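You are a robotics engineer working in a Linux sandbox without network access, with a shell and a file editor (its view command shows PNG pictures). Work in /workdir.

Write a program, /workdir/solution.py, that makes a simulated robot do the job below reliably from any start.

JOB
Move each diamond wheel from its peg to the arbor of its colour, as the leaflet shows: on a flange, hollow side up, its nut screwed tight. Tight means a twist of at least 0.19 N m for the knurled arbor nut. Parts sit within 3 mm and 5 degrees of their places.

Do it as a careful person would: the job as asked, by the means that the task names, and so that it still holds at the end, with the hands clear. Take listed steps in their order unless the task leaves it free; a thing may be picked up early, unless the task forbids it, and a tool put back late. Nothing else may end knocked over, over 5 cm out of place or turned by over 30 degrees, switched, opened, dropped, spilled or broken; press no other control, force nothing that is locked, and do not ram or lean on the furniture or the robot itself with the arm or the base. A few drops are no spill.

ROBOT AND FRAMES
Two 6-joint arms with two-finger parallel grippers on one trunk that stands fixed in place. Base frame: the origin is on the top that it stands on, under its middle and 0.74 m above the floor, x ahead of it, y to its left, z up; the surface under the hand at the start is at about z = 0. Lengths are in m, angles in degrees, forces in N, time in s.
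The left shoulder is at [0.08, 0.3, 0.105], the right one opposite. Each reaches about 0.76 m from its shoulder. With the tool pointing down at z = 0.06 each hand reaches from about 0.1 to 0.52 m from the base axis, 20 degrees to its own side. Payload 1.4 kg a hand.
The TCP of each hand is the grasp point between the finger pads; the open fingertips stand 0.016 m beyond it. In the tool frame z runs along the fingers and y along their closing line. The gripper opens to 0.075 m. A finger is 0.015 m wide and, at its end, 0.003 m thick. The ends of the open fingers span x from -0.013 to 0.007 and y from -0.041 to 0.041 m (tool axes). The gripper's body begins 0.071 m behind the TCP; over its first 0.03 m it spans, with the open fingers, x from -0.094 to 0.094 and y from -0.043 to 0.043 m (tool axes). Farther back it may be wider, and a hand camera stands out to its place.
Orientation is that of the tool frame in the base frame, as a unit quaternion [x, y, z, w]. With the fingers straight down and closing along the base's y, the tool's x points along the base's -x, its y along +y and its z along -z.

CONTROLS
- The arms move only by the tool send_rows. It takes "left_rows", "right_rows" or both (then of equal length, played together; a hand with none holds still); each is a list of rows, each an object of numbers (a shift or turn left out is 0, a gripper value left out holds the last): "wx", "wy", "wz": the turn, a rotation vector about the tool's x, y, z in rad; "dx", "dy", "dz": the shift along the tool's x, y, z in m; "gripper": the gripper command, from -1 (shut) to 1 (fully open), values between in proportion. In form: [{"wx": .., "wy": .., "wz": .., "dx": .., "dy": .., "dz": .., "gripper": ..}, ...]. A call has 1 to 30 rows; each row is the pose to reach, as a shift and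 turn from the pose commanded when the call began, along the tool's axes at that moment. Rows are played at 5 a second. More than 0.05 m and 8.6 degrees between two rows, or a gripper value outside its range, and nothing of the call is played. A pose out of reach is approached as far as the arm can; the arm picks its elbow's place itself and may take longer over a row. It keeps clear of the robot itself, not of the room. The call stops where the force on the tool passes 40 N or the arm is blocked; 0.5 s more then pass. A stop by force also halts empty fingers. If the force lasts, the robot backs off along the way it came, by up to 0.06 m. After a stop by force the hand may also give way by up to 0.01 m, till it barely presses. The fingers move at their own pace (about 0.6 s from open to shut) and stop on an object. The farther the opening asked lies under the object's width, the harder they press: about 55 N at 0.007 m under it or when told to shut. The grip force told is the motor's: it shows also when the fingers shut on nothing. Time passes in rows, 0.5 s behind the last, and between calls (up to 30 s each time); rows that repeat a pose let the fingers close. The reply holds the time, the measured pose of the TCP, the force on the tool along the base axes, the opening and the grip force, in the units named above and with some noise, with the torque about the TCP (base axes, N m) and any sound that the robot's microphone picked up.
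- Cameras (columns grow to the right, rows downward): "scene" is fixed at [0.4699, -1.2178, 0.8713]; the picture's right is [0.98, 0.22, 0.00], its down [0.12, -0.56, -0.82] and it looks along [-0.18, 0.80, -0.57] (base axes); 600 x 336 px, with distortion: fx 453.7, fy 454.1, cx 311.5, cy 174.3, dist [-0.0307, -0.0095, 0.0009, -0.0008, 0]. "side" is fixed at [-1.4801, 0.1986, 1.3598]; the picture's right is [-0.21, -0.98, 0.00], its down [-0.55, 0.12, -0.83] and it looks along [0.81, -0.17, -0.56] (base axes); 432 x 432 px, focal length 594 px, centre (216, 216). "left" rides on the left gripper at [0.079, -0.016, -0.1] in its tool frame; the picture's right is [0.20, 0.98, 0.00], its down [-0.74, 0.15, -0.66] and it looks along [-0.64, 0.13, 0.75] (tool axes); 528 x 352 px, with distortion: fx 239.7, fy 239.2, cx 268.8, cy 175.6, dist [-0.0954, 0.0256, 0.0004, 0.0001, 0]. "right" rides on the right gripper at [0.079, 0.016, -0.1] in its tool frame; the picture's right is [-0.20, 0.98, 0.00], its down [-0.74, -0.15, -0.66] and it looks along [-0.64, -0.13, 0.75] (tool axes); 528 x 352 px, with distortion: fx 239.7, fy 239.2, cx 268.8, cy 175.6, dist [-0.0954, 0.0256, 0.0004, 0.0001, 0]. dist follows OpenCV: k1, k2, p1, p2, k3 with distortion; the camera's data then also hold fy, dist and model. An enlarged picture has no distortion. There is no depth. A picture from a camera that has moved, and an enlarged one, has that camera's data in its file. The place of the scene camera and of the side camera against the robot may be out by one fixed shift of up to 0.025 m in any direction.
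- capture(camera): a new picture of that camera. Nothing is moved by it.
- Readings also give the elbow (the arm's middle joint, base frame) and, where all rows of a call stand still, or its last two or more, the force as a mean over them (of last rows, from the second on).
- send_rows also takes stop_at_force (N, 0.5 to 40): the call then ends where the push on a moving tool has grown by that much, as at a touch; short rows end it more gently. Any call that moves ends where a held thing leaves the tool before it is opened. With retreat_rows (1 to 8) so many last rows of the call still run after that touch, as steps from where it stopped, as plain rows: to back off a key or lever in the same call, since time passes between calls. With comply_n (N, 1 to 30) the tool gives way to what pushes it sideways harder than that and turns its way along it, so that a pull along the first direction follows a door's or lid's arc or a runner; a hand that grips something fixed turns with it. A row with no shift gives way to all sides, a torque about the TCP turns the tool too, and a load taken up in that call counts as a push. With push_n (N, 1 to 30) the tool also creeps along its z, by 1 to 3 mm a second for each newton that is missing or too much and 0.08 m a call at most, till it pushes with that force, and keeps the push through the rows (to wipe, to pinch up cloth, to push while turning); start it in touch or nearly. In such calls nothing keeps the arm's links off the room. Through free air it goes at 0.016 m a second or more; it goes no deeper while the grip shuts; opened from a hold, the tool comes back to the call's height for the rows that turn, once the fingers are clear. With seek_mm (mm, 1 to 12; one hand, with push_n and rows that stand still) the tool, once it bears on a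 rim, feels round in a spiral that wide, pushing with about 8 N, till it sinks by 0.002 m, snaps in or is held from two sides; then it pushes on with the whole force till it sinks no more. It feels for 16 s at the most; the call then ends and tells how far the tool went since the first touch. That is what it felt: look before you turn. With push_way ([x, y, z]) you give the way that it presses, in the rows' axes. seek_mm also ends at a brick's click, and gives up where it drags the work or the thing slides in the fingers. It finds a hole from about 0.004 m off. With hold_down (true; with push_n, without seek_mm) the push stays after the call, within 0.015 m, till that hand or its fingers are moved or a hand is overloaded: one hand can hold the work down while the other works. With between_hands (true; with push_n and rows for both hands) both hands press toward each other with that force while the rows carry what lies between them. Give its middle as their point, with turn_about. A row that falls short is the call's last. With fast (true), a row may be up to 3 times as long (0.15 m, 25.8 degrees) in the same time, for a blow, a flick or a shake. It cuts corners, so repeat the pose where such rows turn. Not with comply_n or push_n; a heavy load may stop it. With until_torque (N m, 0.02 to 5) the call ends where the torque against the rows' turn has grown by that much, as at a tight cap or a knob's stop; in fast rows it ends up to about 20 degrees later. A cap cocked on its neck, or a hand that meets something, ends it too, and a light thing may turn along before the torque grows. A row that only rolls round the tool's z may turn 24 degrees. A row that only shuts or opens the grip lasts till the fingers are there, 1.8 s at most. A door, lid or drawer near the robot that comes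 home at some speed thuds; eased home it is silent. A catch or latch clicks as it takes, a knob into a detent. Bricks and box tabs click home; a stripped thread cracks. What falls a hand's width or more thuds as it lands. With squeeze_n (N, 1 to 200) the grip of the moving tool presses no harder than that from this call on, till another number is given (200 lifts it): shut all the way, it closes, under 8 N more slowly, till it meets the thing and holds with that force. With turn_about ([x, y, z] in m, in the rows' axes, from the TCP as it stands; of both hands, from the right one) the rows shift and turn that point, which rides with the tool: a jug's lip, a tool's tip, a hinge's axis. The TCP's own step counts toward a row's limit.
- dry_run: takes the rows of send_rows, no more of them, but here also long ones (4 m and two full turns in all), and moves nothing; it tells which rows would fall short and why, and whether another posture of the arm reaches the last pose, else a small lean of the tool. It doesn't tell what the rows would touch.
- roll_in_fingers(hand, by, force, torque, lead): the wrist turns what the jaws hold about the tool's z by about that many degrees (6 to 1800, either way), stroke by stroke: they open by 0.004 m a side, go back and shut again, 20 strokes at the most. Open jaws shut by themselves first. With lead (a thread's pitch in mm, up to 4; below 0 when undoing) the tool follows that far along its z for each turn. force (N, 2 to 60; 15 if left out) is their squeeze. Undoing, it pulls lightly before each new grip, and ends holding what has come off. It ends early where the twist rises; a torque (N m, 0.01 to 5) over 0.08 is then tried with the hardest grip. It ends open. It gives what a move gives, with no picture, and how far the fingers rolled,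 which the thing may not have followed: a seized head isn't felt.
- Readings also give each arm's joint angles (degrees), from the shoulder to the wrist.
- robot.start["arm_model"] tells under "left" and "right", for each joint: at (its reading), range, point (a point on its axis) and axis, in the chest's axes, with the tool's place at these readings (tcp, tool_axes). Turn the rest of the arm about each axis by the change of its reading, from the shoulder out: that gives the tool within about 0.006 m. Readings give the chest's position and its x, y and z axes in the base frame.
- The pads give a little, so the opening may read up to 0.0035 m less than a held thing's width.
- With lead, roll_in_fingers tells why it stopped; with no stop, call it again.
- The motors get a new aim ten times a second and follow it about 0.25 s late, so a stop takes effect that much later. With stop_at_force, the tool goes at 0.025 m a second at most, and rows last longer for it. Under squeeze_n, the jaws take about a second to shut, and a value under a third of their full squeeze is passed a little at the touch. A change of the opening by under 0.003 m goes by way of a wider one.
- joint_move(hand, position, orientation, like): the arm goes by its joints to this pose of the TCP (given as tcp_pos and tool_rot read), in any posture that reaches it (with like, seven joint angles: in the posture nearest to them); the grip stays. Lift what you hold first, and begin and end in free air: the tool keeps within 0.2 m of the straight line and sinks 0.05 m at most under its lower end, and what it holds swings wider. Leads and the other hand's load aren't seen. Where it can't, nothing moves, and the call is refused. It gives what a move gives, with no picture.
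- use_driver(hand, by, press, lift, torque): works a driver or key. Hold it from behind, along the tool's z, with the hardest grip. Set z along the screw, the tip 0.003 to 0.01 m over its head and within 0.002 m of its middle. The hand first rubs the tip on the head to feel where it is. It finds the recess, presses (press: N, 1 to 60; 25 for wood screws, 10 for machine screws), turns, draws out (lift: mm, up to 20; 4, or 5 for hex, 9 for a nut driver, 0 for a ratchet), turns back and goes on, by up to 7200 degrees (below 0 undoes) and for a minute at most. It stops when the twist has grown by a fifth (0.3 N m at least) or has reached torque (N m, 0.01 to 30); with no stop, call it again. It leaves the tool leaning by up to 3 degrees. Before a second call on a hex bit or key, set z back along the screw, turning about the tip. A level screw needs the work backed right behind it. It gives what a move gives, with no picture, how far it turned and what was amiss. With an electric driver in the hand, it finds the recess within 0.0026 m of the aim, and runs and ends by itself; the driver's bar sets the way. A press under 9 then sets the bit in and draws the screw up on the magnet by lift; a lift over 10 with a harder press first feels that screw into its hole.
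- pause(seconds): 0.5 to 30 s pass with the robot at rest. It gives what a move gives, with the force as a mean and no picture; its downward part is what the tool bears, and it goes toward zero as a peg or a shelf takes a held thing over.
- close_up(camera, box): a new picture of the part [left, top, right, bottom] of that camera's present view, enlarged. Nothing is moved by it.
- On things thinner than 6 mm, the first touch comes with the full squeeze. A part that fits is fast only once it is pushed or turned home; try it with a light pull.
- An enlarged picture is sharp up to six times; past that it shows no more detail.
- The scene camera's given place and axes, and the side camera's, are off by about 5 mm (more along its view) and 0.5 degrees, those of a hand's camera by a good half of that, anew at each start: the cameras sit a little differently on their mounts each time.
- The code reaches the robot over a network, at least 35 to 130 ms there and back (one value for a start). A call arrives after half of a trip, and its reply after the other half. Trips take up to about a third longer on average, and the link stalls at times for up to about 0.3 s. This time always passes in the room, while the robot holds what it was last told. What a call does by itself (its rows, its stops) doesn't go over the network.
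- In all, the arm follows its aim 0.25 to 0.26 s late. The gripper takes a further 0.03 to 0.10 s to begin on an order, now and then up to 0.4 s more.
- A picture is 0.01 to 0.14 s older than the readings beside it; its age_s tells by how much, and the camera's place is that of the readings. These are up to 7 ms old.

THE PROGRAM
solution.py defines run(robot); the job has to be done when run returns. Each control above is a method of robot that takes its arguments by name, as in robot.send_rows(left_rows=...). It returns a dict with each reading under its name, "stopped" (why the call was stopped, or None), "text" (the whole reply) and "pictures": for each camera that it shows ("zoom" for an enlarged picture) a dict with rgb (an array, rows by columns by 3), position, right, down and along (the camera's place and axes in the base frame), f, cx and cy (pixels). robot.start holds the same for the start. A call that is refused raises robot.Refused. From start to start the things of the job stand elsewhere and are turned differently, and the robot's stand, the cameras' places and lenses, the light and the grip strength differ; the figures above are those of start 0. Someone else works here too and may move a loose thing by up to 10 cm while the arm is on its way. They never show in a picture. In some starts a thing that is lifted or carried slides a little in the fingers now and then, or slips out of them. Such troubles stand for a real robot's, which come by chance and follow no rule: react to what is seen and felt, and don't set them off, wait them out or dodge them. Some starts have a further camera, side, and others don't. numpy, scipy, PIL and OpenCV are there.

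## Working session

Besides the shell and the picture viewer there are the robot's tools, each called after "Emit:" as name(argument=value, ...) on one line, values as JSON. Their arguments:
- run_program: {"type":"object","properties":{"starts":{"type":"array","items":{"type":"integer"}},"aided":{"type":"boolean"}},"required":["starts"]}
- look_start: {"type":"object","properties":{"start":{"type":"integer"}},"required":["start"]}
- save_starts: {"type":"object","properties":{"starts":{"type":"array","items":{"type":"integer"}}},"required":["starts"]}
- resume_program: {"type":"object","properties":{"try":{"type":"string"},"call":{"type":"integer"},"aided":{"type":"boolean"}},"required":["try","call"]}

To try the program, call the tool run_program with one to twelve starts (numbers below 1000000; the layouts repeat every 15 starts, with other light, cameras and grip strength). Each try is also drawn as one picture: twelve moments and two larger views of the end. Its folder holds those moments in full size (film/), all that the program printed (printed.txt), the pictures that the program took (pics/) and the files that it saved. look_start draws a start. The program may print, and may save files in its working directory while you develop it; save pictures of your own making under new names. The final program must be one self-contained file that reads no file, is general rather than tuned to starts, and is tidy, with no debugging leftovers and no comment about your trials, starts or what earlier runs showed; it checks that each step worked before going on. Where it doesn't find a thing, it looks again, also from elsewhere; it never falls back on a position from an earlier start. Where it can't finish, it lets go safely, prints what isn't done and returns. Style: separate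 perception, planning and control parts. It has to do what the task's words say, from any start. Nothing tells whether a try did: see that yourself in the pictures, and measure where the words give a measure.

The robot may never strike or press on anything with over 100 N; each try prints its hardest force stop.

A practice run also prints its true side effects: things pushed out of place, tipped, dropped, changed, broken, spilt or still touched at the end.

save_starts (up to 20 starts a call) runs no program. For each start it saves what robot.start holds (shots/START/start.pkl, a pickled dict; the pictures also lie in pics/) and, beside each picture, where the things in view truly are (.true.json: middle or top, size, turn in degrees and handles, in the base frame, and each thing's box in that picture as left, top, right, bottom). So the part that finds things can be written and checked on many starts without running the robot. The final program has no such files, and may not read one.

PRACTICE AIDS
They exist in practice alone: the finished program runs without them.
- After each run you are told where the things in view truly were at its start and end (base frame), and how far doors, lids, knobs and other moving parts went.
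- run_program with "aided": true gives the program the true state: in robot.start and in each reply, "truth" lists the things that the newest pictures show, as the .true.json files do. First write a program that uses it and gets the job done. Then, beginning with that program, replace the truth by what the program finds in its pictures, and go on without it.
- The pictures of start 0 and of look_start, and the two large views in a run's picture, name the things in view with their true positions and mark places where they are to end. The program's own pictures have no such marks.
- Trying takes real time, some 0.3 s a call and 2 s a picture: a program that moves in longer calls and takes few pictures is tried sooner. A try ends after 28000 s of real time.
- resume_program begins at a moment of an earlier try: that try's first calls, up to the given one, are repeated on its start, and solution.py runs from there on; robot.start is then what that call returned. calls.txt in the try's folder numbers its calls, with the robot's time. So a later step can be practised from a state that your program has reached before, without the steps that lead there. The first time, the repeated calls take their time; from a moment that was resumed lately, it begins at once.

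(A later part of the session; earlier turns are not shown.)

```bash
cd /workdir && wc -l src/*.py && cat build.sh && cat src/10_geometry.py src/15_kinematics.py src/20_shapes.py
```

```text
  100 src/10_geometry.py
   46 src/15_kinematics.py
  180 src/20_shapes.py
  165 src/30_pictures.py
  167 src/35_search.py
   80 src/40_calibration.py
  164 src/45_eyes.py
   93 src/50_room.py
  137 src/55_motion.py
  123 src/60_grips.py
  136 src/70_arm.py
  340 src/80_job.py
 1731 total
#!/bin/sh
cd /workdir; cat src/*.py > dev/lib.py
"""Mount three diamond wheels on their arbors: flanges first, then wheels, then nuts.

Everything is reckoned in the frame of the arbor plate: its origin lies on the bench
under the middle arbor, x runs along the row of arbors and y towards the feed pegs.
Lengths are in metres and angles in radians; a pose is a 4 x 4 matrix.
"""
import itertools
from collections import Counter, namedtuple

import cv2
import numpy as np
from scipy.sparse.csgraph import dijkstra
from scipy.spatial.transform import Rotation

MM = 1e-3
DEG = np.pi / 180
UP = np.array([0.0, 0.0, 1.0])


class Setback(Exception):
    """A step did not work; the state has to be looked at again."""


# --------------------------------------------------------------------------- geometry

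def pose(turn=(0, 0, 0), at=(0, 0, 0)):
    """Poses from rotation vectors and positions, broadcast against each other."""
    turn, at = np.broadcast_arrays(np.asarray(turn, float), np.asarray(at, float))
    out = np.zeros(at.shape[:-1] + (4, 4))
    matrices = Rotation.from_rotvec(np.array(turn).reshape(-1, 3)).as_matrix()
    out[..., :3, :3] = matrices.reshape(at.shape[:-1] + (3, 3))
    out[..., :3, 3] = at
    out[..., 3, 3] = 1
    return out


def hinge(axis, angle, at=(0, 0, 0)):
    """Poses turned about one coordinate axis (0, 1 or 2)."""
    out = np.tile(np.eye(4), np.shape(angle) + (1, 1))
    i, j = (axis + 1) % 3, (axis + 2) % 3
    out[..., i, i] = out[..., j, j] = np.cos(angle)
    out[..., j, i] = np.sin(angle)
    out[..., i, j] = -out[..., j, i]
    out[..., :3, 3] = at
    return out


def shift(x=0.0, y=0.0, z=0.0):
    return hinge(2, 0.0, (x, y, z))


inverse = np.linalg.inv


def carry(frame, points):
    """Points of a frame, given in the frame's parent."""
    return np.asarray(points) @ frame[:3, :3].T + frame[:3, 3]


def local(frame, points):
    return (np.asarray(points) - frame[:3, 3]) @ frame[:3, :3]


def nudge(frame, step):
    """Turn a frame about its own origin by step[:3] and shift it by step[3:]."""
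    step = np.asarray(step)
    out = pose(step[..., :3]) @ frame
    out[..., :3, 3] = frame[..., :3, 3] + step[..., 3:]
    return out


def gap(a, b):
    """The step that nudges a into b."""
    turn = b[..., :3, :3] @ np.swapaxes(a[..., :3, :3], -1, -2)
    vector = Rotation.from_matrix(turn.reshape(-1, 3, 3)).as_rotvec().reshape(turn.shape[:-1])
    return np.concatenate([vector, b[..., :3, 3] - a[..., :3, 3]], -1)


def length(vectors):
    return np.linalg.norm(vectors, axis=-1)


def unit(vectors):
    return vectors / (length(vectors)[..., None] + 1e-12)


def lean(frame):
    """The angle between a frame's z axis and the vertical."""
    return np.arccos(np.clip(frame[..., 2, 2], -1, 1))


def circle(count):
    angle = np.linspace(0, 2 * np.pi, count, endpoint=False)
    return np.stack([np.cos(angle), np.sin(angle), 0 * angle], -1)


def spread(turn, move):
    """A pose covariance from standard deviations, one for all axes or one for each."""
    return np.diag(np.r_[np.broadcast_to(turn, 3), np.broadcast_to(move, 3)] ** 2 + 1e-14)


# ------------------------------------------------------------------------- kinematics

# Each joint's axis and its place on the link before it.
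JOINTS = ((2, (0, 0, 0)), (1, (0.02, 0, 0.105)), (1, (0, 0, 0.264)),
          (1, (-0.06, 0, 0.245)), (0, (0, 0, 0.074)), (2, (0, 0, 0)))
JOINT_LOW = np.array([-148, -88, 22, -88, -88, -118]) * DEG
JOINT_HIGH = np.array([148, 118, 175, 88, 88, 118]) * DEG
WRIST_TO_TOOL = shift(0.044, 0, 0.1663)
FEET = {"left": shift(0.06, 0.3), "right": shift(0.06, -0.3)}
FULL_OPENING = 75 * MM


def link_poses(joints):
    """The poses of five links and of the tool in the frame of the arm's foot."""
    steps = (hinge(axis, joints[..., i], at) for i, (axis, at) in enumerate(JOINTS))
    frames = list(itertools.accumulate(steps, np.matmul))
    return frames[:5] + [frames[5] @ WRIST_TO_TOOL]


def solve_joints(tool):
    """The joints for tool poses, elbow up; out of reach, the elbow comes out below its range."""
    wrist = (tool @ inverse(WRIST_TO_TOOL))[..., :3, 3]
    swing = np.arctan2(wrist[..., 1], wrist[..., 0])
    turned = hinge(2, -swing) @ tool
    pitch = np.arctan2(turned[..., 0, 2], turned[..., 2, 2]) % (2 * np.pi)
    side = -np.arcsin(np.clip(turned[..., 1, 2], -1, 1))
    rolled = hinge(0, -side) @ hinge(1, -pitch) @ turned
    shoulder, upper, fore, hand = (np.array(at) for _, at in JOINTS[1:5])
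    out = length(wrist[..., :2]) - shoulder[0] - hand[2] * np.sin(pitch)
    up = wrist[..., 2] - shoulder[2] - hand[2] * np.cos(pitch)
    a, b = length(upper), length(fore)
    bend = np.arccos(np.clip((out ** 2 + up ** 2 - a ** 2 - b ** 2) / (2 * a * b), -1, 1))
    lift = np.arctan2(out, up) - np.arctan2(b * np.sin(bend), a + b * np.cos(bend))
    elbow = bend - np.arctan2(fore[0], fore[2])
    roll = np.arctan2(rolled[..., 1, 0], rolled[..., 0, 0])
    return np.stack([swing, lift, elbow, pitch - lift - elbow, side, roll], -1)


def joint_room(joints):
    """How far the tightest joint is from the end of its range."""
    return np.minimum(joints - JOINT_LOW, JOINT_HIGH - joints).min(-1)


def tool_reading(reply, hand):
    return pose(Rotation.from_quat(reply[f"{hand}_tool_rot"]).as_rotvec(), reply[f"{hand}_tcp_pos"])

# ----------------------------------------------------------------- perception: shapes

COLOURS = ("red", "green", "blue")
GREY, OWN = 3, -1                    # picture channel of an edge: brightness, or the thing's colour
NEAR, FAR, BOTH = 1, -1, 0           # the half of a circle, as the camera sees it
MORE, LESS, EITHER = 1, -1, 0        # the channel inside an edge against outside


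def edge_rows(points, tangents, outwards, channel, sense):
    """Edge samples, one a row: point, tangent, outward direction, channel, sense."""
    columns = np.broadcast_arrays(points, tangents, outwards)
    return np.c_[np.hstack(columns), np.tile([channel, sense], (len(points), 1))]


def line_rows(a, b, outward, channel, sense, count):
    a, b = np.asarray(a, float), np.asarray(b, float)
    along = np.linspace(0.1, 0.9, count)[:, None]
    return edge_rows(a + along * (b - a), unit(b - a), outward, channel, sense)


def turned_rows(frame, rows):
    """Edge rows of a frame, given in the frame's parent."""
    vectors = (rows[:, :9].reshape(-1, 3) @ frame[:3, :3].T).reshape(-1, 9)
    return np.c_[vectors[:, :3] + frame[:3, 3], vectors[:, 3:], rows[:, 9:]]


class Shape:
    """A solid turned about z, with the edges that it shows. Given in millimetres.

    tubes: (inner radius, outer radius, bottom, top) make up the solid;
    rings: (radius, height, half, channel, sense) are circular edges seen from above them;
    under: the same for those seen from below;
    walls: (radius, bottom, top, channel, sense) show as two outlines each;
    lines: ready edge rows of straight edges.
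    """

    def __init__(self, tubes=(), rings=(), under=(), walls=(), lines=()):
        self.tubes = np.reshape(tubes, (-1, 4)) * MM
        self.rings, self.under, self.walls, self.lines = rings, under, walls, list(lines)
        self.radius = self.tubes[:, 1].max(initial=0)
        self.height = self.tubes[:, 3].max(initial=0)

    def edges(self, eye):
        rows = list(self.lines)
        rings = [r for r in self.rings if eye[2] > r[1] * MM] + [r for r in self.under if eye[2] < r[1] * MM]
        for radius, z, half, channel, sense in rings:
            out = circle(int(24 + 1.2 * radius))
            out = out[half * (out @ eye - radius * MM) >= 0]
            rows.append(edge_rows((out * radius + UP * z) * MM, np.cross(UP, out), out, channel, sense))
        for radius, bottom, top, channel, sense in self.walls:
            if length(eye[:2]) > 1.5 * radius * MM:
                for side in (1, -1):
                    angle = np.arctan2(eye[1], eye[0]) + side * np.arccos(radius * MM / length(eye[:2]))
                    out = np.array([np.cos(angle), np.sin(angle), 0])
                    ends = [(out * radius + UP * z) * MM for z in (bottom, top)]
                    rows.append(line_rows(*ends, out, channel, sense, int(2 + (top - bottom) / 4)))
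        return np.vstack(rows)

    def hides(self, points, eye, grow=-0.6 * MM):
        """Which points lie behind the solid, grown by that much."""
        hidden = np.zeros(len(points), bool)
        ray = eye - points
        rise = np.where(abs(ray[:, 2]) < 1e-9, 1e-9, ray[:, 2])
        closest = -(points[:, :2] * ray[:, :2]).sum(1) / ((ray[:, :2] ** 2).sum(1) + 1e-12)
        for inner, outer, bottom, top in self.tubes:
            ends = [np.clip((z - points[:, 2]) / rise, 0, 1) for z in (bottom - grow, top + grow)]
            first, last = np.minimum(*ends), np.maximum(*ends)
            radii = [length(points[:, :2] + ray[:, :2] * t[:, None])
                     for t in (first, last, np.clip(closest, first, last))]
            through_wall = (np.maximum(radii[0], radii[1]) > inner - grow) | (inner == 0)
            hidden |= (last > first) & (radii[2] < outer + grow) & through_wall
        return hidden

    def distance(self, points):
        radius, z = length(points[..., :2]), points[..., 2]
        best = np.full(radius.shape, np.inf)
        for inner, outer, bottom, top in self.tubes:
            across = np.maximum(radius - outer, inner - radius) if inner else radius - outer
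            best = np.minimum(best, corner_distance(np.stack([across, np.maximum(z - top, bottom - z)], -1)))
        return best


def corner_distance(beyond):
    """Signed distance from a solid, given how far a point lies beyond its faces."""
    return length(np.maximum(beyond, 0)) + np.minimum(beyond.max(-1), 0)


def rectangle_rows(x, y, z, channel, sense, spacing):
    corners = np.array([(x[0], y[0], z), (x[1], y[0], z), (x[1], y[1], z), (x[0], y[1], z)]) * MM
    return [line_rows(a, b, np.cross(unit(b - a), UP), channel, sense, 2 + int(length(b - a) / MM / spacing))
            for a, b in zip(corners, np.roll(corners, -1, 0))]


BENCH_LOW, BENCH_HIGH, WALL_Y = np.array([-0.56, -0.35]), np.array([0.5, 0.45]), 0.47
PITCH = 130 * MM                     # between neighbouring arbors, and pegs
PEG_ROW = 145 * MM
ARBOR_COLOURS = (1, 0, 2)            # along x, as the leaflet shows
THREAD_TOP, THREAD_LEAD, STUD_TOP = 55 * MM, 1.5 * MM, 67 * MM
PEG_SEAT = 24 * MM

ARBOR = Shape(
    tubes=[(0, 36, 12, 15), (0, 17, 15, 28), (0, 10, 28, 66)],
    rings=[(36, 15, FAR, OWN, MORE), (36, 12.5, NEAR, OWN, MORE), (16.8, 27.7, FAR, OWN, LESS),
           (8.4, 66.9, BOTH, GREY, EITHER)],
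    walls=[(9.9, 30, 64, GREY, EITHER)],
    lines=rectangle_rows((-35, 35), (-53.4, -38.8), 12, OWN, MORE, 6))
PEG = Shape(
    tubes=[(0, 20, 8, 24), (0, 9, 24, 39.5)],
    rings=[(8.2, 40, BOTH, GREY, EITHER)])
PLATES = Shape(lines=rectangle_rows((-200, 200), (-55, 55), 11.5, GREY, EITHER, 12))
FLANGE = Shape(
    tubes=[(11, 25, 0, 14)],
    rings=[(24.8, 13.8, FAR, GREY, EITHER), (24.5, 14, NEAR, GREY, EITHER), (11.25, 13.8, BOTH, GREY, EITHER),
           (25, 0.3, NEAR, GREY, EITHER), (11, 0.3, FAR, GREY, EITHER)],
    walls=[(25, 1, 13, GREY, EITHER)])
WHEEL = Shape(
    tubes=[(11, 37.5, 0, 8), (30.5, 37.5, 8, 28)],
    rings=[(37.3, 27.8, FAR, GREY, EITHER), (37.3, 26, NEAR, OWN, LESS), (37.3, 0.2, NEAR, OWN, MORE),
           (30.5, 28, NEAR, OWN, MORE), (30.5, 26, FAR, OWN, MORE), (11, 8, NEAR, OWN, LESS)],
    under=[(37.3, 0.2, FAR, OWN, MORE), (37.3, 26, NEAR, OWN, MORE), (11, 0, BOTH, GREY, EITHER)],
    walls=[(37.3, 1, 25, OWN, MORE)])
NUT = Shape(
    tubes=[(0, 17, 0, 3), (0, 13, 3, 26), (0, 19, 26, 44)],
    rings=[(19.2, 43.3, FAR, GREY, EITHER), (18.2, 44, NEAR, GREY, LESS), (18.9, 43.3, NEAR, GREY, MORE),
           (19.1, 27, NEAR, GREY, EITHER), (16.8, 3, BOTH, GREY, LESS)],
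    under=[(19, 43.5, NEAR, GREY, LESS), (19, 26.5, FAR, GREY, LESS), (16.8, 0.2, FAR, GREY, EITHER),
           (11, 0, BOTH, GREY, EITHER)],
    walls=[(19.1, 27, 42, GREY, LESS), (13, 4, 25, GREY, LESS)])
SHAPES = {"flange": FLANGE, "wheel": WHEEL, "nut": NUT}                   # in the leaflet's order
SEATS = {"flange": 28 * MM, "wheel": 42 * MM, "nut": 50 * MM}             # their heights on an arbor
LEAFLET_SIZE = np.array([210, 98, 268]) * MM        # half width, half depth, height
LEAFLET_FACE = hinge(0, 60 * DEG, (0, -96 * MM, 6 * MM))
LEAFLET = Shape(lines=[turned_rows(LEAFLET_FACE, rows)
                       for rows in rectangle_rows((-210, 210), (0, 303), 0, GREY, MORE, 12)])


def finger_shape(opening):
    """The outlines of both fingertips in the tool's frame."""
    tip, tip_outer, knee = (6.2, 0, 15.3), (6.2, 2.8, 15.3), (8.5, 6.3, -14.3)
    heel, spine = (-5.2, 0, 14.8), (-21, -0.4, -6)
    outline = [(tip, tip_outer, (1, 0, 1), 10), (tip_outer, knee, (0, 1, 0), 14),
               (tip, heel, (0, -1, 0), 6), (heel, spine, (0, -1, 0), 10)]
    rows = []
    for side, (a, b, out, count) in itertools.product((1, -1), outline):
        mirror, offset = np.array([1, side, 1]), np.array([0, side * opening / 2, 0])
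        rows.append(line_rows(mirror * a * MM + offset, mirror * b * MM + offset, mirror * out, GREY, LESS, count))
    return Shape(lines=rows)


def gripper_hulls(opening):
    """Convex pieces that cover what the hand camera sees of its own gripper."""
    def slab(front, back, thickness, z):
        return list(itertools.product((front, back), (-1, thickness), [z]))
    knee = slab(9.5, -29, 7.5, -14)
    pieces = [slab(7, -6, 4, 16.5) + knee, knee + slab(10, -70, 28, -66)]
    body = np.array(list(itertools.product((-94, -14), (-95, 95), (-110, -52))))
    return [np.array(piece) * (1, side, 1) * MM + (0, side * opening / 2, 0)
            for piece in pieces for side in (1, -1)] + [body * MM]


class Body:
    """A thing in the room: where it is believed to be and how surely (None: fixed)."""

    def __init__(self, kind, shape, frame, colour=None, cov=None):
        self.kind, self.shape, self.pose, self.colour, self.cov = kind, shape, frame, colour, cov
        self.held = self.tight = False
        self.seat = None             # the peg or arbor that it is on

    @property
    def at(self):
        return self.pose[:3, 3]

    @property
    def middle(self):
        return carry(self.pose, UP * self.shape.height / 2)

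    def __str__(self):
        return self.kind if self.colour is None else f"{COLOURS[self.colour]} {self.kind}"
```

```bash
cd /workdir && cat src/30_pictures.py src/35_search.py
```

```text
# --------------------------------------------------------------- perception: pictures

class View:
    """One picture as four channels (red, green and blue excess, brightness) with its lens."""

    def __init__(self, picture, balance=None):
        rgb = cv2.GaussianBlur(np.asarray(picture["rgb"], np.float32), (0, 0), 0.7)
        if balance is None:
            some = rgb[::4, ::4].reshape(-1, 3) + 1
            balance = np.median(some / some.mean(1, keepdims=True), 0)
        rgb = rgb / balance
        grey = rgb.mean(2, keepdims=True)
        self.balance, self.rgb = balance, rgb
        self.channels = np.dstack([1.5 * (rgb - grey), grey]).astype(np.float32)
        self.size = np.array(rgb.shape[1::-1])
        self.focal = np.array([picture["f"], picture.get("fy", picture["f"])])
        self.centre = np.array([picture["cx"], picture["cy"]]) - 0.5
        self.distortion = picture.get("dist")
        self.blocked, self.blockers = np.zeros(rgb.shape[:2], np.uint8), []

    def project(self, points):
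        """Pixels of points in the camera's frame."""
        flat = np.clip(points[..., :2] / np.maximum(points[..., 2:], 1e-6), -3, 3)
        if self.distortion is not None:
            k1, k2, p1, p2, k3 = self.distortion
            x, y = flat[..., 0], flat[..., 1]
            r2 = np.minimum(x * x + y * y, 2.2)
            gain = 1 + r2 * (k1 + r2 * (k2 + r2 * k3))
            flat = np.stack([x * gain + 2 * p1 * x * y + p2 * (r2 + 2 * x * x),
                             y * gain + 2 * p2 * x * y + p1 * (r2 + 2 * y * y)], -1)
        return flat * self.focal + self.centre

    def block(self, points):
        """Mark the outline of a convex piece, in the camera's frame, as of no use."""
        if points[:, 2].min() > 0.005:
            self.blockers.append(points)
            cv2.fillConvexPoly(self.blocked, cv2.convexHull(self.project(points).round().astype(np.int32)), 1)

    def shows(self, points, border=4):
        pixels = self.project(points)
        inside = ((pixels >= border) & (pixels <= self.size - 1 - border)).all(-1) & (points[..., 2] > 0.02)
        index = np.clip(pixels.round().astype(int), 0, self.size - 1)
        return inside & (self.blocked[index[..., 1], index[..., 0]] == 0)

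    def painted(self):
        """For each pixel and colour, how surely it is paint of that colour (0 to 1)."""
        others = np.maximum(np.roll(self.rgb, 1, 2), np.roll(self.rgb, 2, 2))
        purity = (self.rgb - others) / (self.rgb + 20)
        return np.clip((purity - (0.14, 0.05, 0.09)) / 0.08, 0, 1).astype(np.float32)


def sample(image, pixels):
    """Bilinear values of an image at an array of pixels; zero outside."""
    flat = pixels.reshape(-1, 2).astype(np.float32)
    grid = np.resize(flat, (len(flat) // 1024 + 1, 1024, 2))
    values = cv2.remap(image, grid, None, cv2.INTER_LINEAR)
    return values.reshape((-1,) + image.shape[2:])[:len(flat)].reshape(pixels.shape[:-1] + image.shape[2:])


Marks = namedtuple("Marks", "owner point normal offset strength pixel")
Fit = namedtuple("Fit", "camera camera_cov poses covs support count evidence")
Evidence = namedtuple("Evidence", "camera information pull")


def visible_edges(eye, bodies, poses, wanted):
    """Edge rows of the wanted bodies that nothing known hides, and each row's body."""
    rows, owners = [np.zeros((0, 11))], []
    for i in wanted:
        edges = turned_rows(poses[i], bodies[i].shape.edges(local(poses[i], eye)))
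        edges[edges[:, 9] == OWN, 9] = bodies[i].colour
        rows.append(edges)
        owners += [i] * len(edges)
    rows, owners = np.vstack(rows), np.array(owners, int)
    rays, seen = unit(rows[:, :3] - eye), np.ones(len(rows), bool)
    for i, (body, frame) in enumerate(zip(bodies, poses)):
        middle = carry(frame, UP * body.shape.height / 2) - eye
        near = middle @ middle - (rays @ middle) ** 2 < body.shape.radius ** 2 + (0.6 * body.shape.height) ** 2
        if near.any():
            grow = np.where(owners[near] == i, -0.6 * MM, 2 * MM) if body.held else -0.6 * MM
            seen[near] &= ~body.shape.hides(local(frame, rows[near, :3]), local(frame, eye), grow)
    return rows[seen], owners[seen]


def edge_normals(eye, rows):
    """The direction across each edge as the eye sees it, pointing out of its body."""
    normals = unit(np.cross(rows[:, :3] - eye, rows[:, 3:6]))
    return normals * np.where((normals * rows[:, 6:9]).sum(1) < 0, -1, 1)[:, None]


def find_marks(views, camera, rows, owners, reach, least_pixels=2.0):
    """For each edge sample, the nearest strong edge across it, in the sharpest view of it."""
    points, normals = rows[:, :3], edge_normals(camera[:3, 3], rows)
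    seen, across = local(camera, points), normals @ camera[:3, :3]
    offset, strength, pixel = np.zeros((3, len(rows)))
    steps = np.linspace(-1, 1, 25)
    for view in views[::-1]:
        pick = np.flatnonzero((pixel == 0) & view.shows(seen, 6))
        if not len(pick):
            continue
        middle = view.project(seen[pick])
        way = (view.project(seen[pick] + across[pick] * MM) - middle) / MM
        pixel[pick] = 1 / length(way)
        window = np.maximum(reach, least_pixels * pixel[pick])[:, None]
        half = np.maximum(window / 12, 0.9 * pixel[pick, None])
        each, channel, sense = np.arange(len(pick)), rows[pick, 9].astype(int), rows[pick, 10:]
        places = [middle[:, None] + (window * steps + s * half)[..., None] * way[:, None] for s in (-1, 1)]
        inner, outer = (sample(view.channels, np.clip(p, 2, view.size - 3))[each, :, channel] for p in places)
        rise = np.where(sense == EITHER, abs(inner - outer), (inner - outer) * sense)
        peaks = (rise[:, 1:-1] >= rise[:, :-2]) & (rise[:, 1:-1] > rise[:, 2:])
        best = np.argmax(peaks * rise[:, 1:-1] * np.exp(-1.2 * steps[1:-1] ** 2), 1)
        before, top, after = (rise[each, best + k] for k in range(3))
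        finer = np.clip(0.5 * (before - after) / np.minimum(before - 2 * top + after, -1e-6), -1, 1)
        offset[pick] = window[:, 0] * (steps[best + 1] + finer / 12)
        strength[pick] = peaks[each, best] * np.maximum(top, 0) ** 2 / (top ** 2 + 4.0 ** 2)
    used = pixel > 0
    return Marks(*(a[used] for a in (owners, points, normals, offset, strength, pixel)))


def fit_scene(views, camera, camera_cov, bodies, reach, only=None):
    """Move the camera and the loose bodies until their edges lie on those of the pictures.

    Both keep to their priors. Held bodies ride with the camera. The evidence is what the
    edges alone say about the camera; support is each body's share of edges that were met.
    """
    wanted = [i for i, body in enumerate(bodies) if only is None or body in only]
    free = [i for i in wanted if bodies[i].cov is not None]
    size = 6 + 6 * len(free)
    prior, moved = np.zeros((size, size)), np.zeros(size)
    for k, cov in enumerate([camera_cov] + [bodies[i].cov for i in free]):
        prior[6 * k:6 * k + 6, 6 * k:6 * k + 6] = inverse(cov)
    first_camera, poses = camera, [body.pose for body in bodies]
    rounds = 3 + int(np.log(max(reach / MM, 1)) / np.log(1.45))
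    for window in np.maximum(reach / 1.45 ** np.arange(rounds), MM):
        marks = find_marks(views, camera, *visible_edges(camera[:3, 3], bodies, poses, wanted), window)
        slope = np.zeros((len(marks.owner), size))
        standing = ~np.array([body.held for body in bodies])[marks.owner]
        slope[standing, :6] = -np.c_[np.cross(marks.point - camera[:3, 3], marks.normal), marks.normal][standing]
        for k, i in enumerate(free, 1):
            own = marks.owner == i
            lever = marks.point[own] - poses[i][:3, 3]
            slope[own, 6 * k:6 * k + 6] = np.c_[np.cross(lever, marks.normal[own]), marks.normal[own]]
        noise = np.hypot(0.8 * marks.pixel, 0.3 * MM + 0.2 * window)
        scale = np.maximum(window / 3.5, 0.5 * marks.pixel)
        step = np.zeros(size)
        for slack in (3, 1.5, 1, 1):
            weight = marks.strength / noise ** 2 / (1 + ((marks.offset - slope @ step) / (slack * scale)) ** 2)
            information = slope.T * weight @ slope
            step = np.linalg.solve(information + prior, slope.T @ (weight * marks.offset) - prior @ moved)
        moved += step
        camera = nudge(first_camera, moved[:6])
        poses = [body.pose for body in bodies]
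        for k, i in enumerate(free, 1):
            poses[i] = nudge(poses[i], moved[6 * k:6 * k + 6])
        poses = [camera @ inverse(first_camera) @ p if body.held else p for body, p in zip(bodies, poses)]
    cov = inverse(information + prior)
    covs = {bodies[i]: cov[6 * k:6 * k + 6, 6 * k:6 * k + 6] for k, i in enumerate(free, 1)}
    evidence = Evidence(camera, inverse(cov[:6, :6]) - prior[:6, :6], prior[:6, :6] @ moved[:6])
    marks = find_marks(views, camera, *visible_edges(camera[:3, 3], bodies, poses, wanted), 3 * MM, 3.5)
    met = marks.strength * (abs(marks.offset) < np.maximum(0.8 * MM, 0.9 * marks.pixel))
    count = np.bincount(marks.owner, minlength=len(bodies))
    support = np.bincount(marks.owner, met, len(bodies)) / np.maximum(count, 1)
    return Fit(camera, cov[:6, :6], dict(zip(bodies, poses)), covs,
               dict(zip(bodies, support)), dict(zip(bodies, count)), evidence)


# ----------------------------------------------------------------- perception: search

Shot = namedtuple("Shot", "views camera cov")


def camera_pose(picture):
    axes = np.array([picture["right"], picture["down"], picture["along"]], float).T
    return pose(Rotation.from_matrix(axes).as_rotvec(), picture["position"])


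def level_grid(low, high, z, step):
    x, y = np.meshgrid(np.arange(low[0], high[0], step), np.arange(low[1], high[1], step))
    return np.dstack([x, y, np.full(x.shape, z)])


def peaks_of(score, least, apart, most):
    """Rows and columns of the highest local maxima."""
    score = score.astype(np.float32)
    cells = np.argwhere((score > least) & (score >= cv2.dilate(score, np.ones((apart, apart), np.uint8))))
    return [tuple(cell) for cell in cells[np.argsort(-score[tuple(cells.T)])][:most]]


def find_plate(views, cameras):
    """The plate's rough pose in the robot's frame, from the pattern of six patches of paint."""
    step, low = 5 * MM, np.array([-0.5, -0.95])
    sites = np.array([(i * PITCH, y, 0) for y in (0, PEG_ROW) for i in (-1, 0, 1)])
    turned = sites @ np.swapaxes(hinge(2, np.arange(0, 360, 1.5) * DEG)[:, :3, :3], 1, 2)
    maps, guesses = [], []
    for view, camera in zip(views, cameras):
        levels = []
        for z in (15 * MM, 38 * MM):
            grid = level_grid(low, (1.0, 0.95), z, step)
            seen = local(camera, grid)
            paint = sample(view.painted(), view.project(seen)) * view.shows(seen)[..., None]
            levels.append(cv2.GaussianBlur(paint.astype(np.float32), (0, 0), 4.5))
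        maps.append(levels)
        for cell in peaks_of(levels[0].max(2), 0.12, 15, 12):
            guesses.extend(grid[cell] + turned - turned[:, k:k + 1] for k in range(6))
    if not guesses:
        return None
    guesses = np.vstack(guesses)[..., :2]
    origin, back = guesses[:, 1], unit(guesses[:, 4] - guesses[:, 1])
    score = np.zeros(len(guesses))
    for discs, wheels in maps:
        on_discs = sample(discs, (guesses[:, :3] - low) / step)[:, range(3), ARBOR_COLOURS]
        on_pegs = np.sqrt(sample(wheels, (guesses[:, 3:] - low) / step))
        orders = [on_pegs[:, range(3), order].sum(1) for order in itertools.permutations(range(3))]
        score += np.sqrt(on_discs).sum(1) + np.max(orders, 0)
    score *= ((origin * back).sum(1) > -PEG_ROW / 2) & (length(origin) < 0.8)
    best = np.argmax(score)
    return hinge(2, np.arctan2(-back[best, 0], back[best, 1]), (*origin[best], 0)) if score[best] > 1.2 else None


def paint_samples(body):
    """Points where a body's paint shows (+1) and where it does not (-1)."""
    if body.kind == "arbor":
        rings = [(22, 15, 1), (31, 15, 1), (42, 12, -1), (5, 67, -0.5)]
    else:
        rings = [(20, 8, 1), (30, 18, 1), (38, 5, 1), (38, 21, 1), (34, 28, -1), (44, 28, -0.5)]
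    points = np.vstack([(circle(16) * radius + UP * z) * MM for radius, z, _ in rings])
    return carry(body.pose, points), np.repeat([sign for *_, sign in rings], 16)


def align_by_paint(view, camera, cov, bodies):
    """The likely camera pose under which the painted things cover their paint best."""
    painted = [body for body in bodies if body.colour is not None and not body.held]
    points, signs = (np.concatenate(a) for a in zip(*map(paint_samples, painted)))
    colours = np.concatenate([np.full(len(paint_samples(body)[1]), body.colour) for body in painted])
    for body in bodies:
        seen = ~body.shape.hides(local(body.pose, points), local(body.pose, camera[:3, 3]))
        points, signs, colours = points[seen], signs[seen], colours[seen]
    paint, root = view.painted(), np.linalg.cholesky(cov)
    random, mean, scatter = np.random.default_rng(0), np.zeros(6), np.eye(6) * 1.5
    for blur in np.geomspace(5, 0.7, 12):
        tries = random.multivariate_normal(mean, scatter, 400)
        cameras = nudge(camera, tries @ root.T)
        pixels = view.project((points - cameras[:, None, :3, 3]) @ cameras[:, :3, :3])
        values = sample(cv2.GaussianBlur(paint, (0, 0), blur), pixels)[:, np.arange(len(points)), colours]
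        best = tries[np.argsort(0.3 * (tries ** 2).sum(1) - values @ signs)[:40]]
        mean, scatter = best.mean(0), 1.4 * np.cov(best.T)
    return nudge(camera, root @ mean)


def wheel_order(shots):
    """The colours of the wheels along the row of pegs."""
    votes = np.zeros((3, 3))
    for shot, i in itertools.product(shots, range(3)):
        seen = local(shot.camera, circle(24) * 0.025 + ((i - 1) * PITCH, PEG_ROW, 0.038))
        view = shot.views[0]
        votes[i] += view.shows(seen) @ sample(view.painted(), view.project(seen))
    return max(itertools.permutations(range(3)), key=lambda order: votes[range(3), order].sum())


def find_leaflet(shots):
    """The leaflet's pose behind the pegs, from the bright margin round its page."""
    places = np.array(list(itertools.product(np.arange(-130, 131, 4) * MM, np.arange(275, 385, 4) * MM,
                                             np.arange(-8, 8.1, 1) * DEG)))
    frames = hinge(2, places[:, 2], places * (1, 1, 0))
    rows, score = LEAFLET.edges(None)[::2], np.zeros(len(frames))
    for shot in shots:
        view, relative = shot.views[0], inverse(shot.camera) @ frames
        grey = np.log(view.channels[..., GREY] + 5)
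        sides = [(rows[:, :3] + s * rows[:, 6:9]) @ np.swapaxes(relative[:, :3, :3], 1, 2) + relative[:, None, :3, 3]
                 for s in (-4 * MM, 4 * MM)]
        inner, outer = (sample(grey, view.project(side)) for side in sides)
        score += (np.clip(inner - outer, -0.1, 0.25) * view.shows(sides[1], 8) * (inner > np.median(grey))).sum(1)
    return frames[np.argmax(score)] if score.max() > 3 else None


def ring_response(grey, radius):
    """How well the edges round each cell line up with a circle of that radius in cells."""
    slope = cv2.Sobel(grey, cv2.CV_32F, 1, 0) + 1j * cv2.Sobel(grey, cv2.CV_32F, 0, 1)
    field = slope ** 2 / (abs(slope) ** 2 + 14.0 ** 2)
    y, x = np.mgrid[-int(radius) - 3:int(radius) + 4, -int(radius) - 3:int(radius) + 4]
    ring = np.exp(-(np.hypot(x, y) - radius) ** 2)
    kernel = ring * np.exp(2j * np.arctan2(y, x)) / ring.sum()
    return sum(cv2.filter2D(part(field).astype(np.float32), -1, part(kernel)) for part in (np.real, np.imag))


def likely_spots(shot, part):
    """Points on the bench where the middle of such a part may be showing, likeliest first."""
    step, view = 2 * MM, shot.views[0]
    height = part.shape.height if part.kind == "flange" else part.shape.height / 2
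    grid = level_grid(BENCH_LOW, BENCH_HIGH, height, step)
    seen = local(shot.camera, grid)
    shown = view.shows(seen, 2) & (length(seen) < 2.6 * shot.camera[2, 3])
    grey = sample(view.channels[..., GREY].copy(), np.clip(view.project(seen), 0, view.size - 1))

    def mean(values, cells):
        total, count = (cv2.blur(np.float32(a), (cells, cells)) for a in (values * shown, shown))
        return total / (count + 0.02)

    if part.kind == "flange":
        score = 0.55 * ring_response(grey, 24.7 * MM / step) + 0.45 * ring_response(grey, 11 * MM / step)
    elif part.kind == "nut":
        dark = np.clip(1 - mean(grey, 15) / (mean(grey, 61) + 1), 0, 1)
        score = dark - mean(sample(view.painted(), view.project(seen)).max(2), 15) / 2
    else:
        score = mean(sample(view.painted(), view.project(seen))[..., part.colour], 33)
    whole = cv2.blur(np.float32(shown), (31, 31)) > 0.93
    return [grid[cell] + UP * (part.shape.height / 2 - height) for cell in peaks_of(score * whole, 0.2, 17, 30)]


def resting_poses(part):
    """The turns in which a part may come to rest, each with its middle's height."""
    turns = [(shift(), part.shape.height / 2)]
    if part.kind != "flange":
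        turns.append((hinge(0, np.pi), part.shape.height / 2))
    tipped, height = (88 * DEG, part.shape.radius) if part.kind == "nut" else (18 * DEG, part.shape.height / 2 + 8 * MM)
    return turns + [(hinge(2, heading * DEG) @ hinge(0, tipped), height) for heading in range(0, 360, 24)]


def slide_match(shot, part, frames, span):
    """Slide each pose over the level to where the part's edges show most; best first."""
    view, eye = shot.views[-1], shot.camera[:3, 3]
    slides = level_grid((-span, -span), (span + MM, span + MM), 0, 2.5 * MM).reshape(-1, 1, 3)
    found = []
    for frame in frames:
        rows, _ = visible_edges(eye, [part], [frame], [0])
        sides = [local(shot.camera, rows[:, :3] + slides + s * edge_normals(eye, rows)) for s in (-1.8 * MM, 1.8 * MM)]
        inner, outer = (sample(view.channels, view.project(side))[:, range(len(rows)), rows[:, 9].astype(int)]
                        for side in sides)
        rise = np.where(rows[:, 10] == EITHER, abs(inner - outer), (inner - outer) * rows[:, 10])
        score = (np.tanh(rise / 15) * view.shows(sides[0]) * view.shows(sides[1])).sum(1) / (len(rows) + 10)
        found.append((score.max(), shift(*slides[score.argmax(), 0]) @ frame))
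    return [frame for _, frame in sorted(found, key=lambda match: -match[0])]
```

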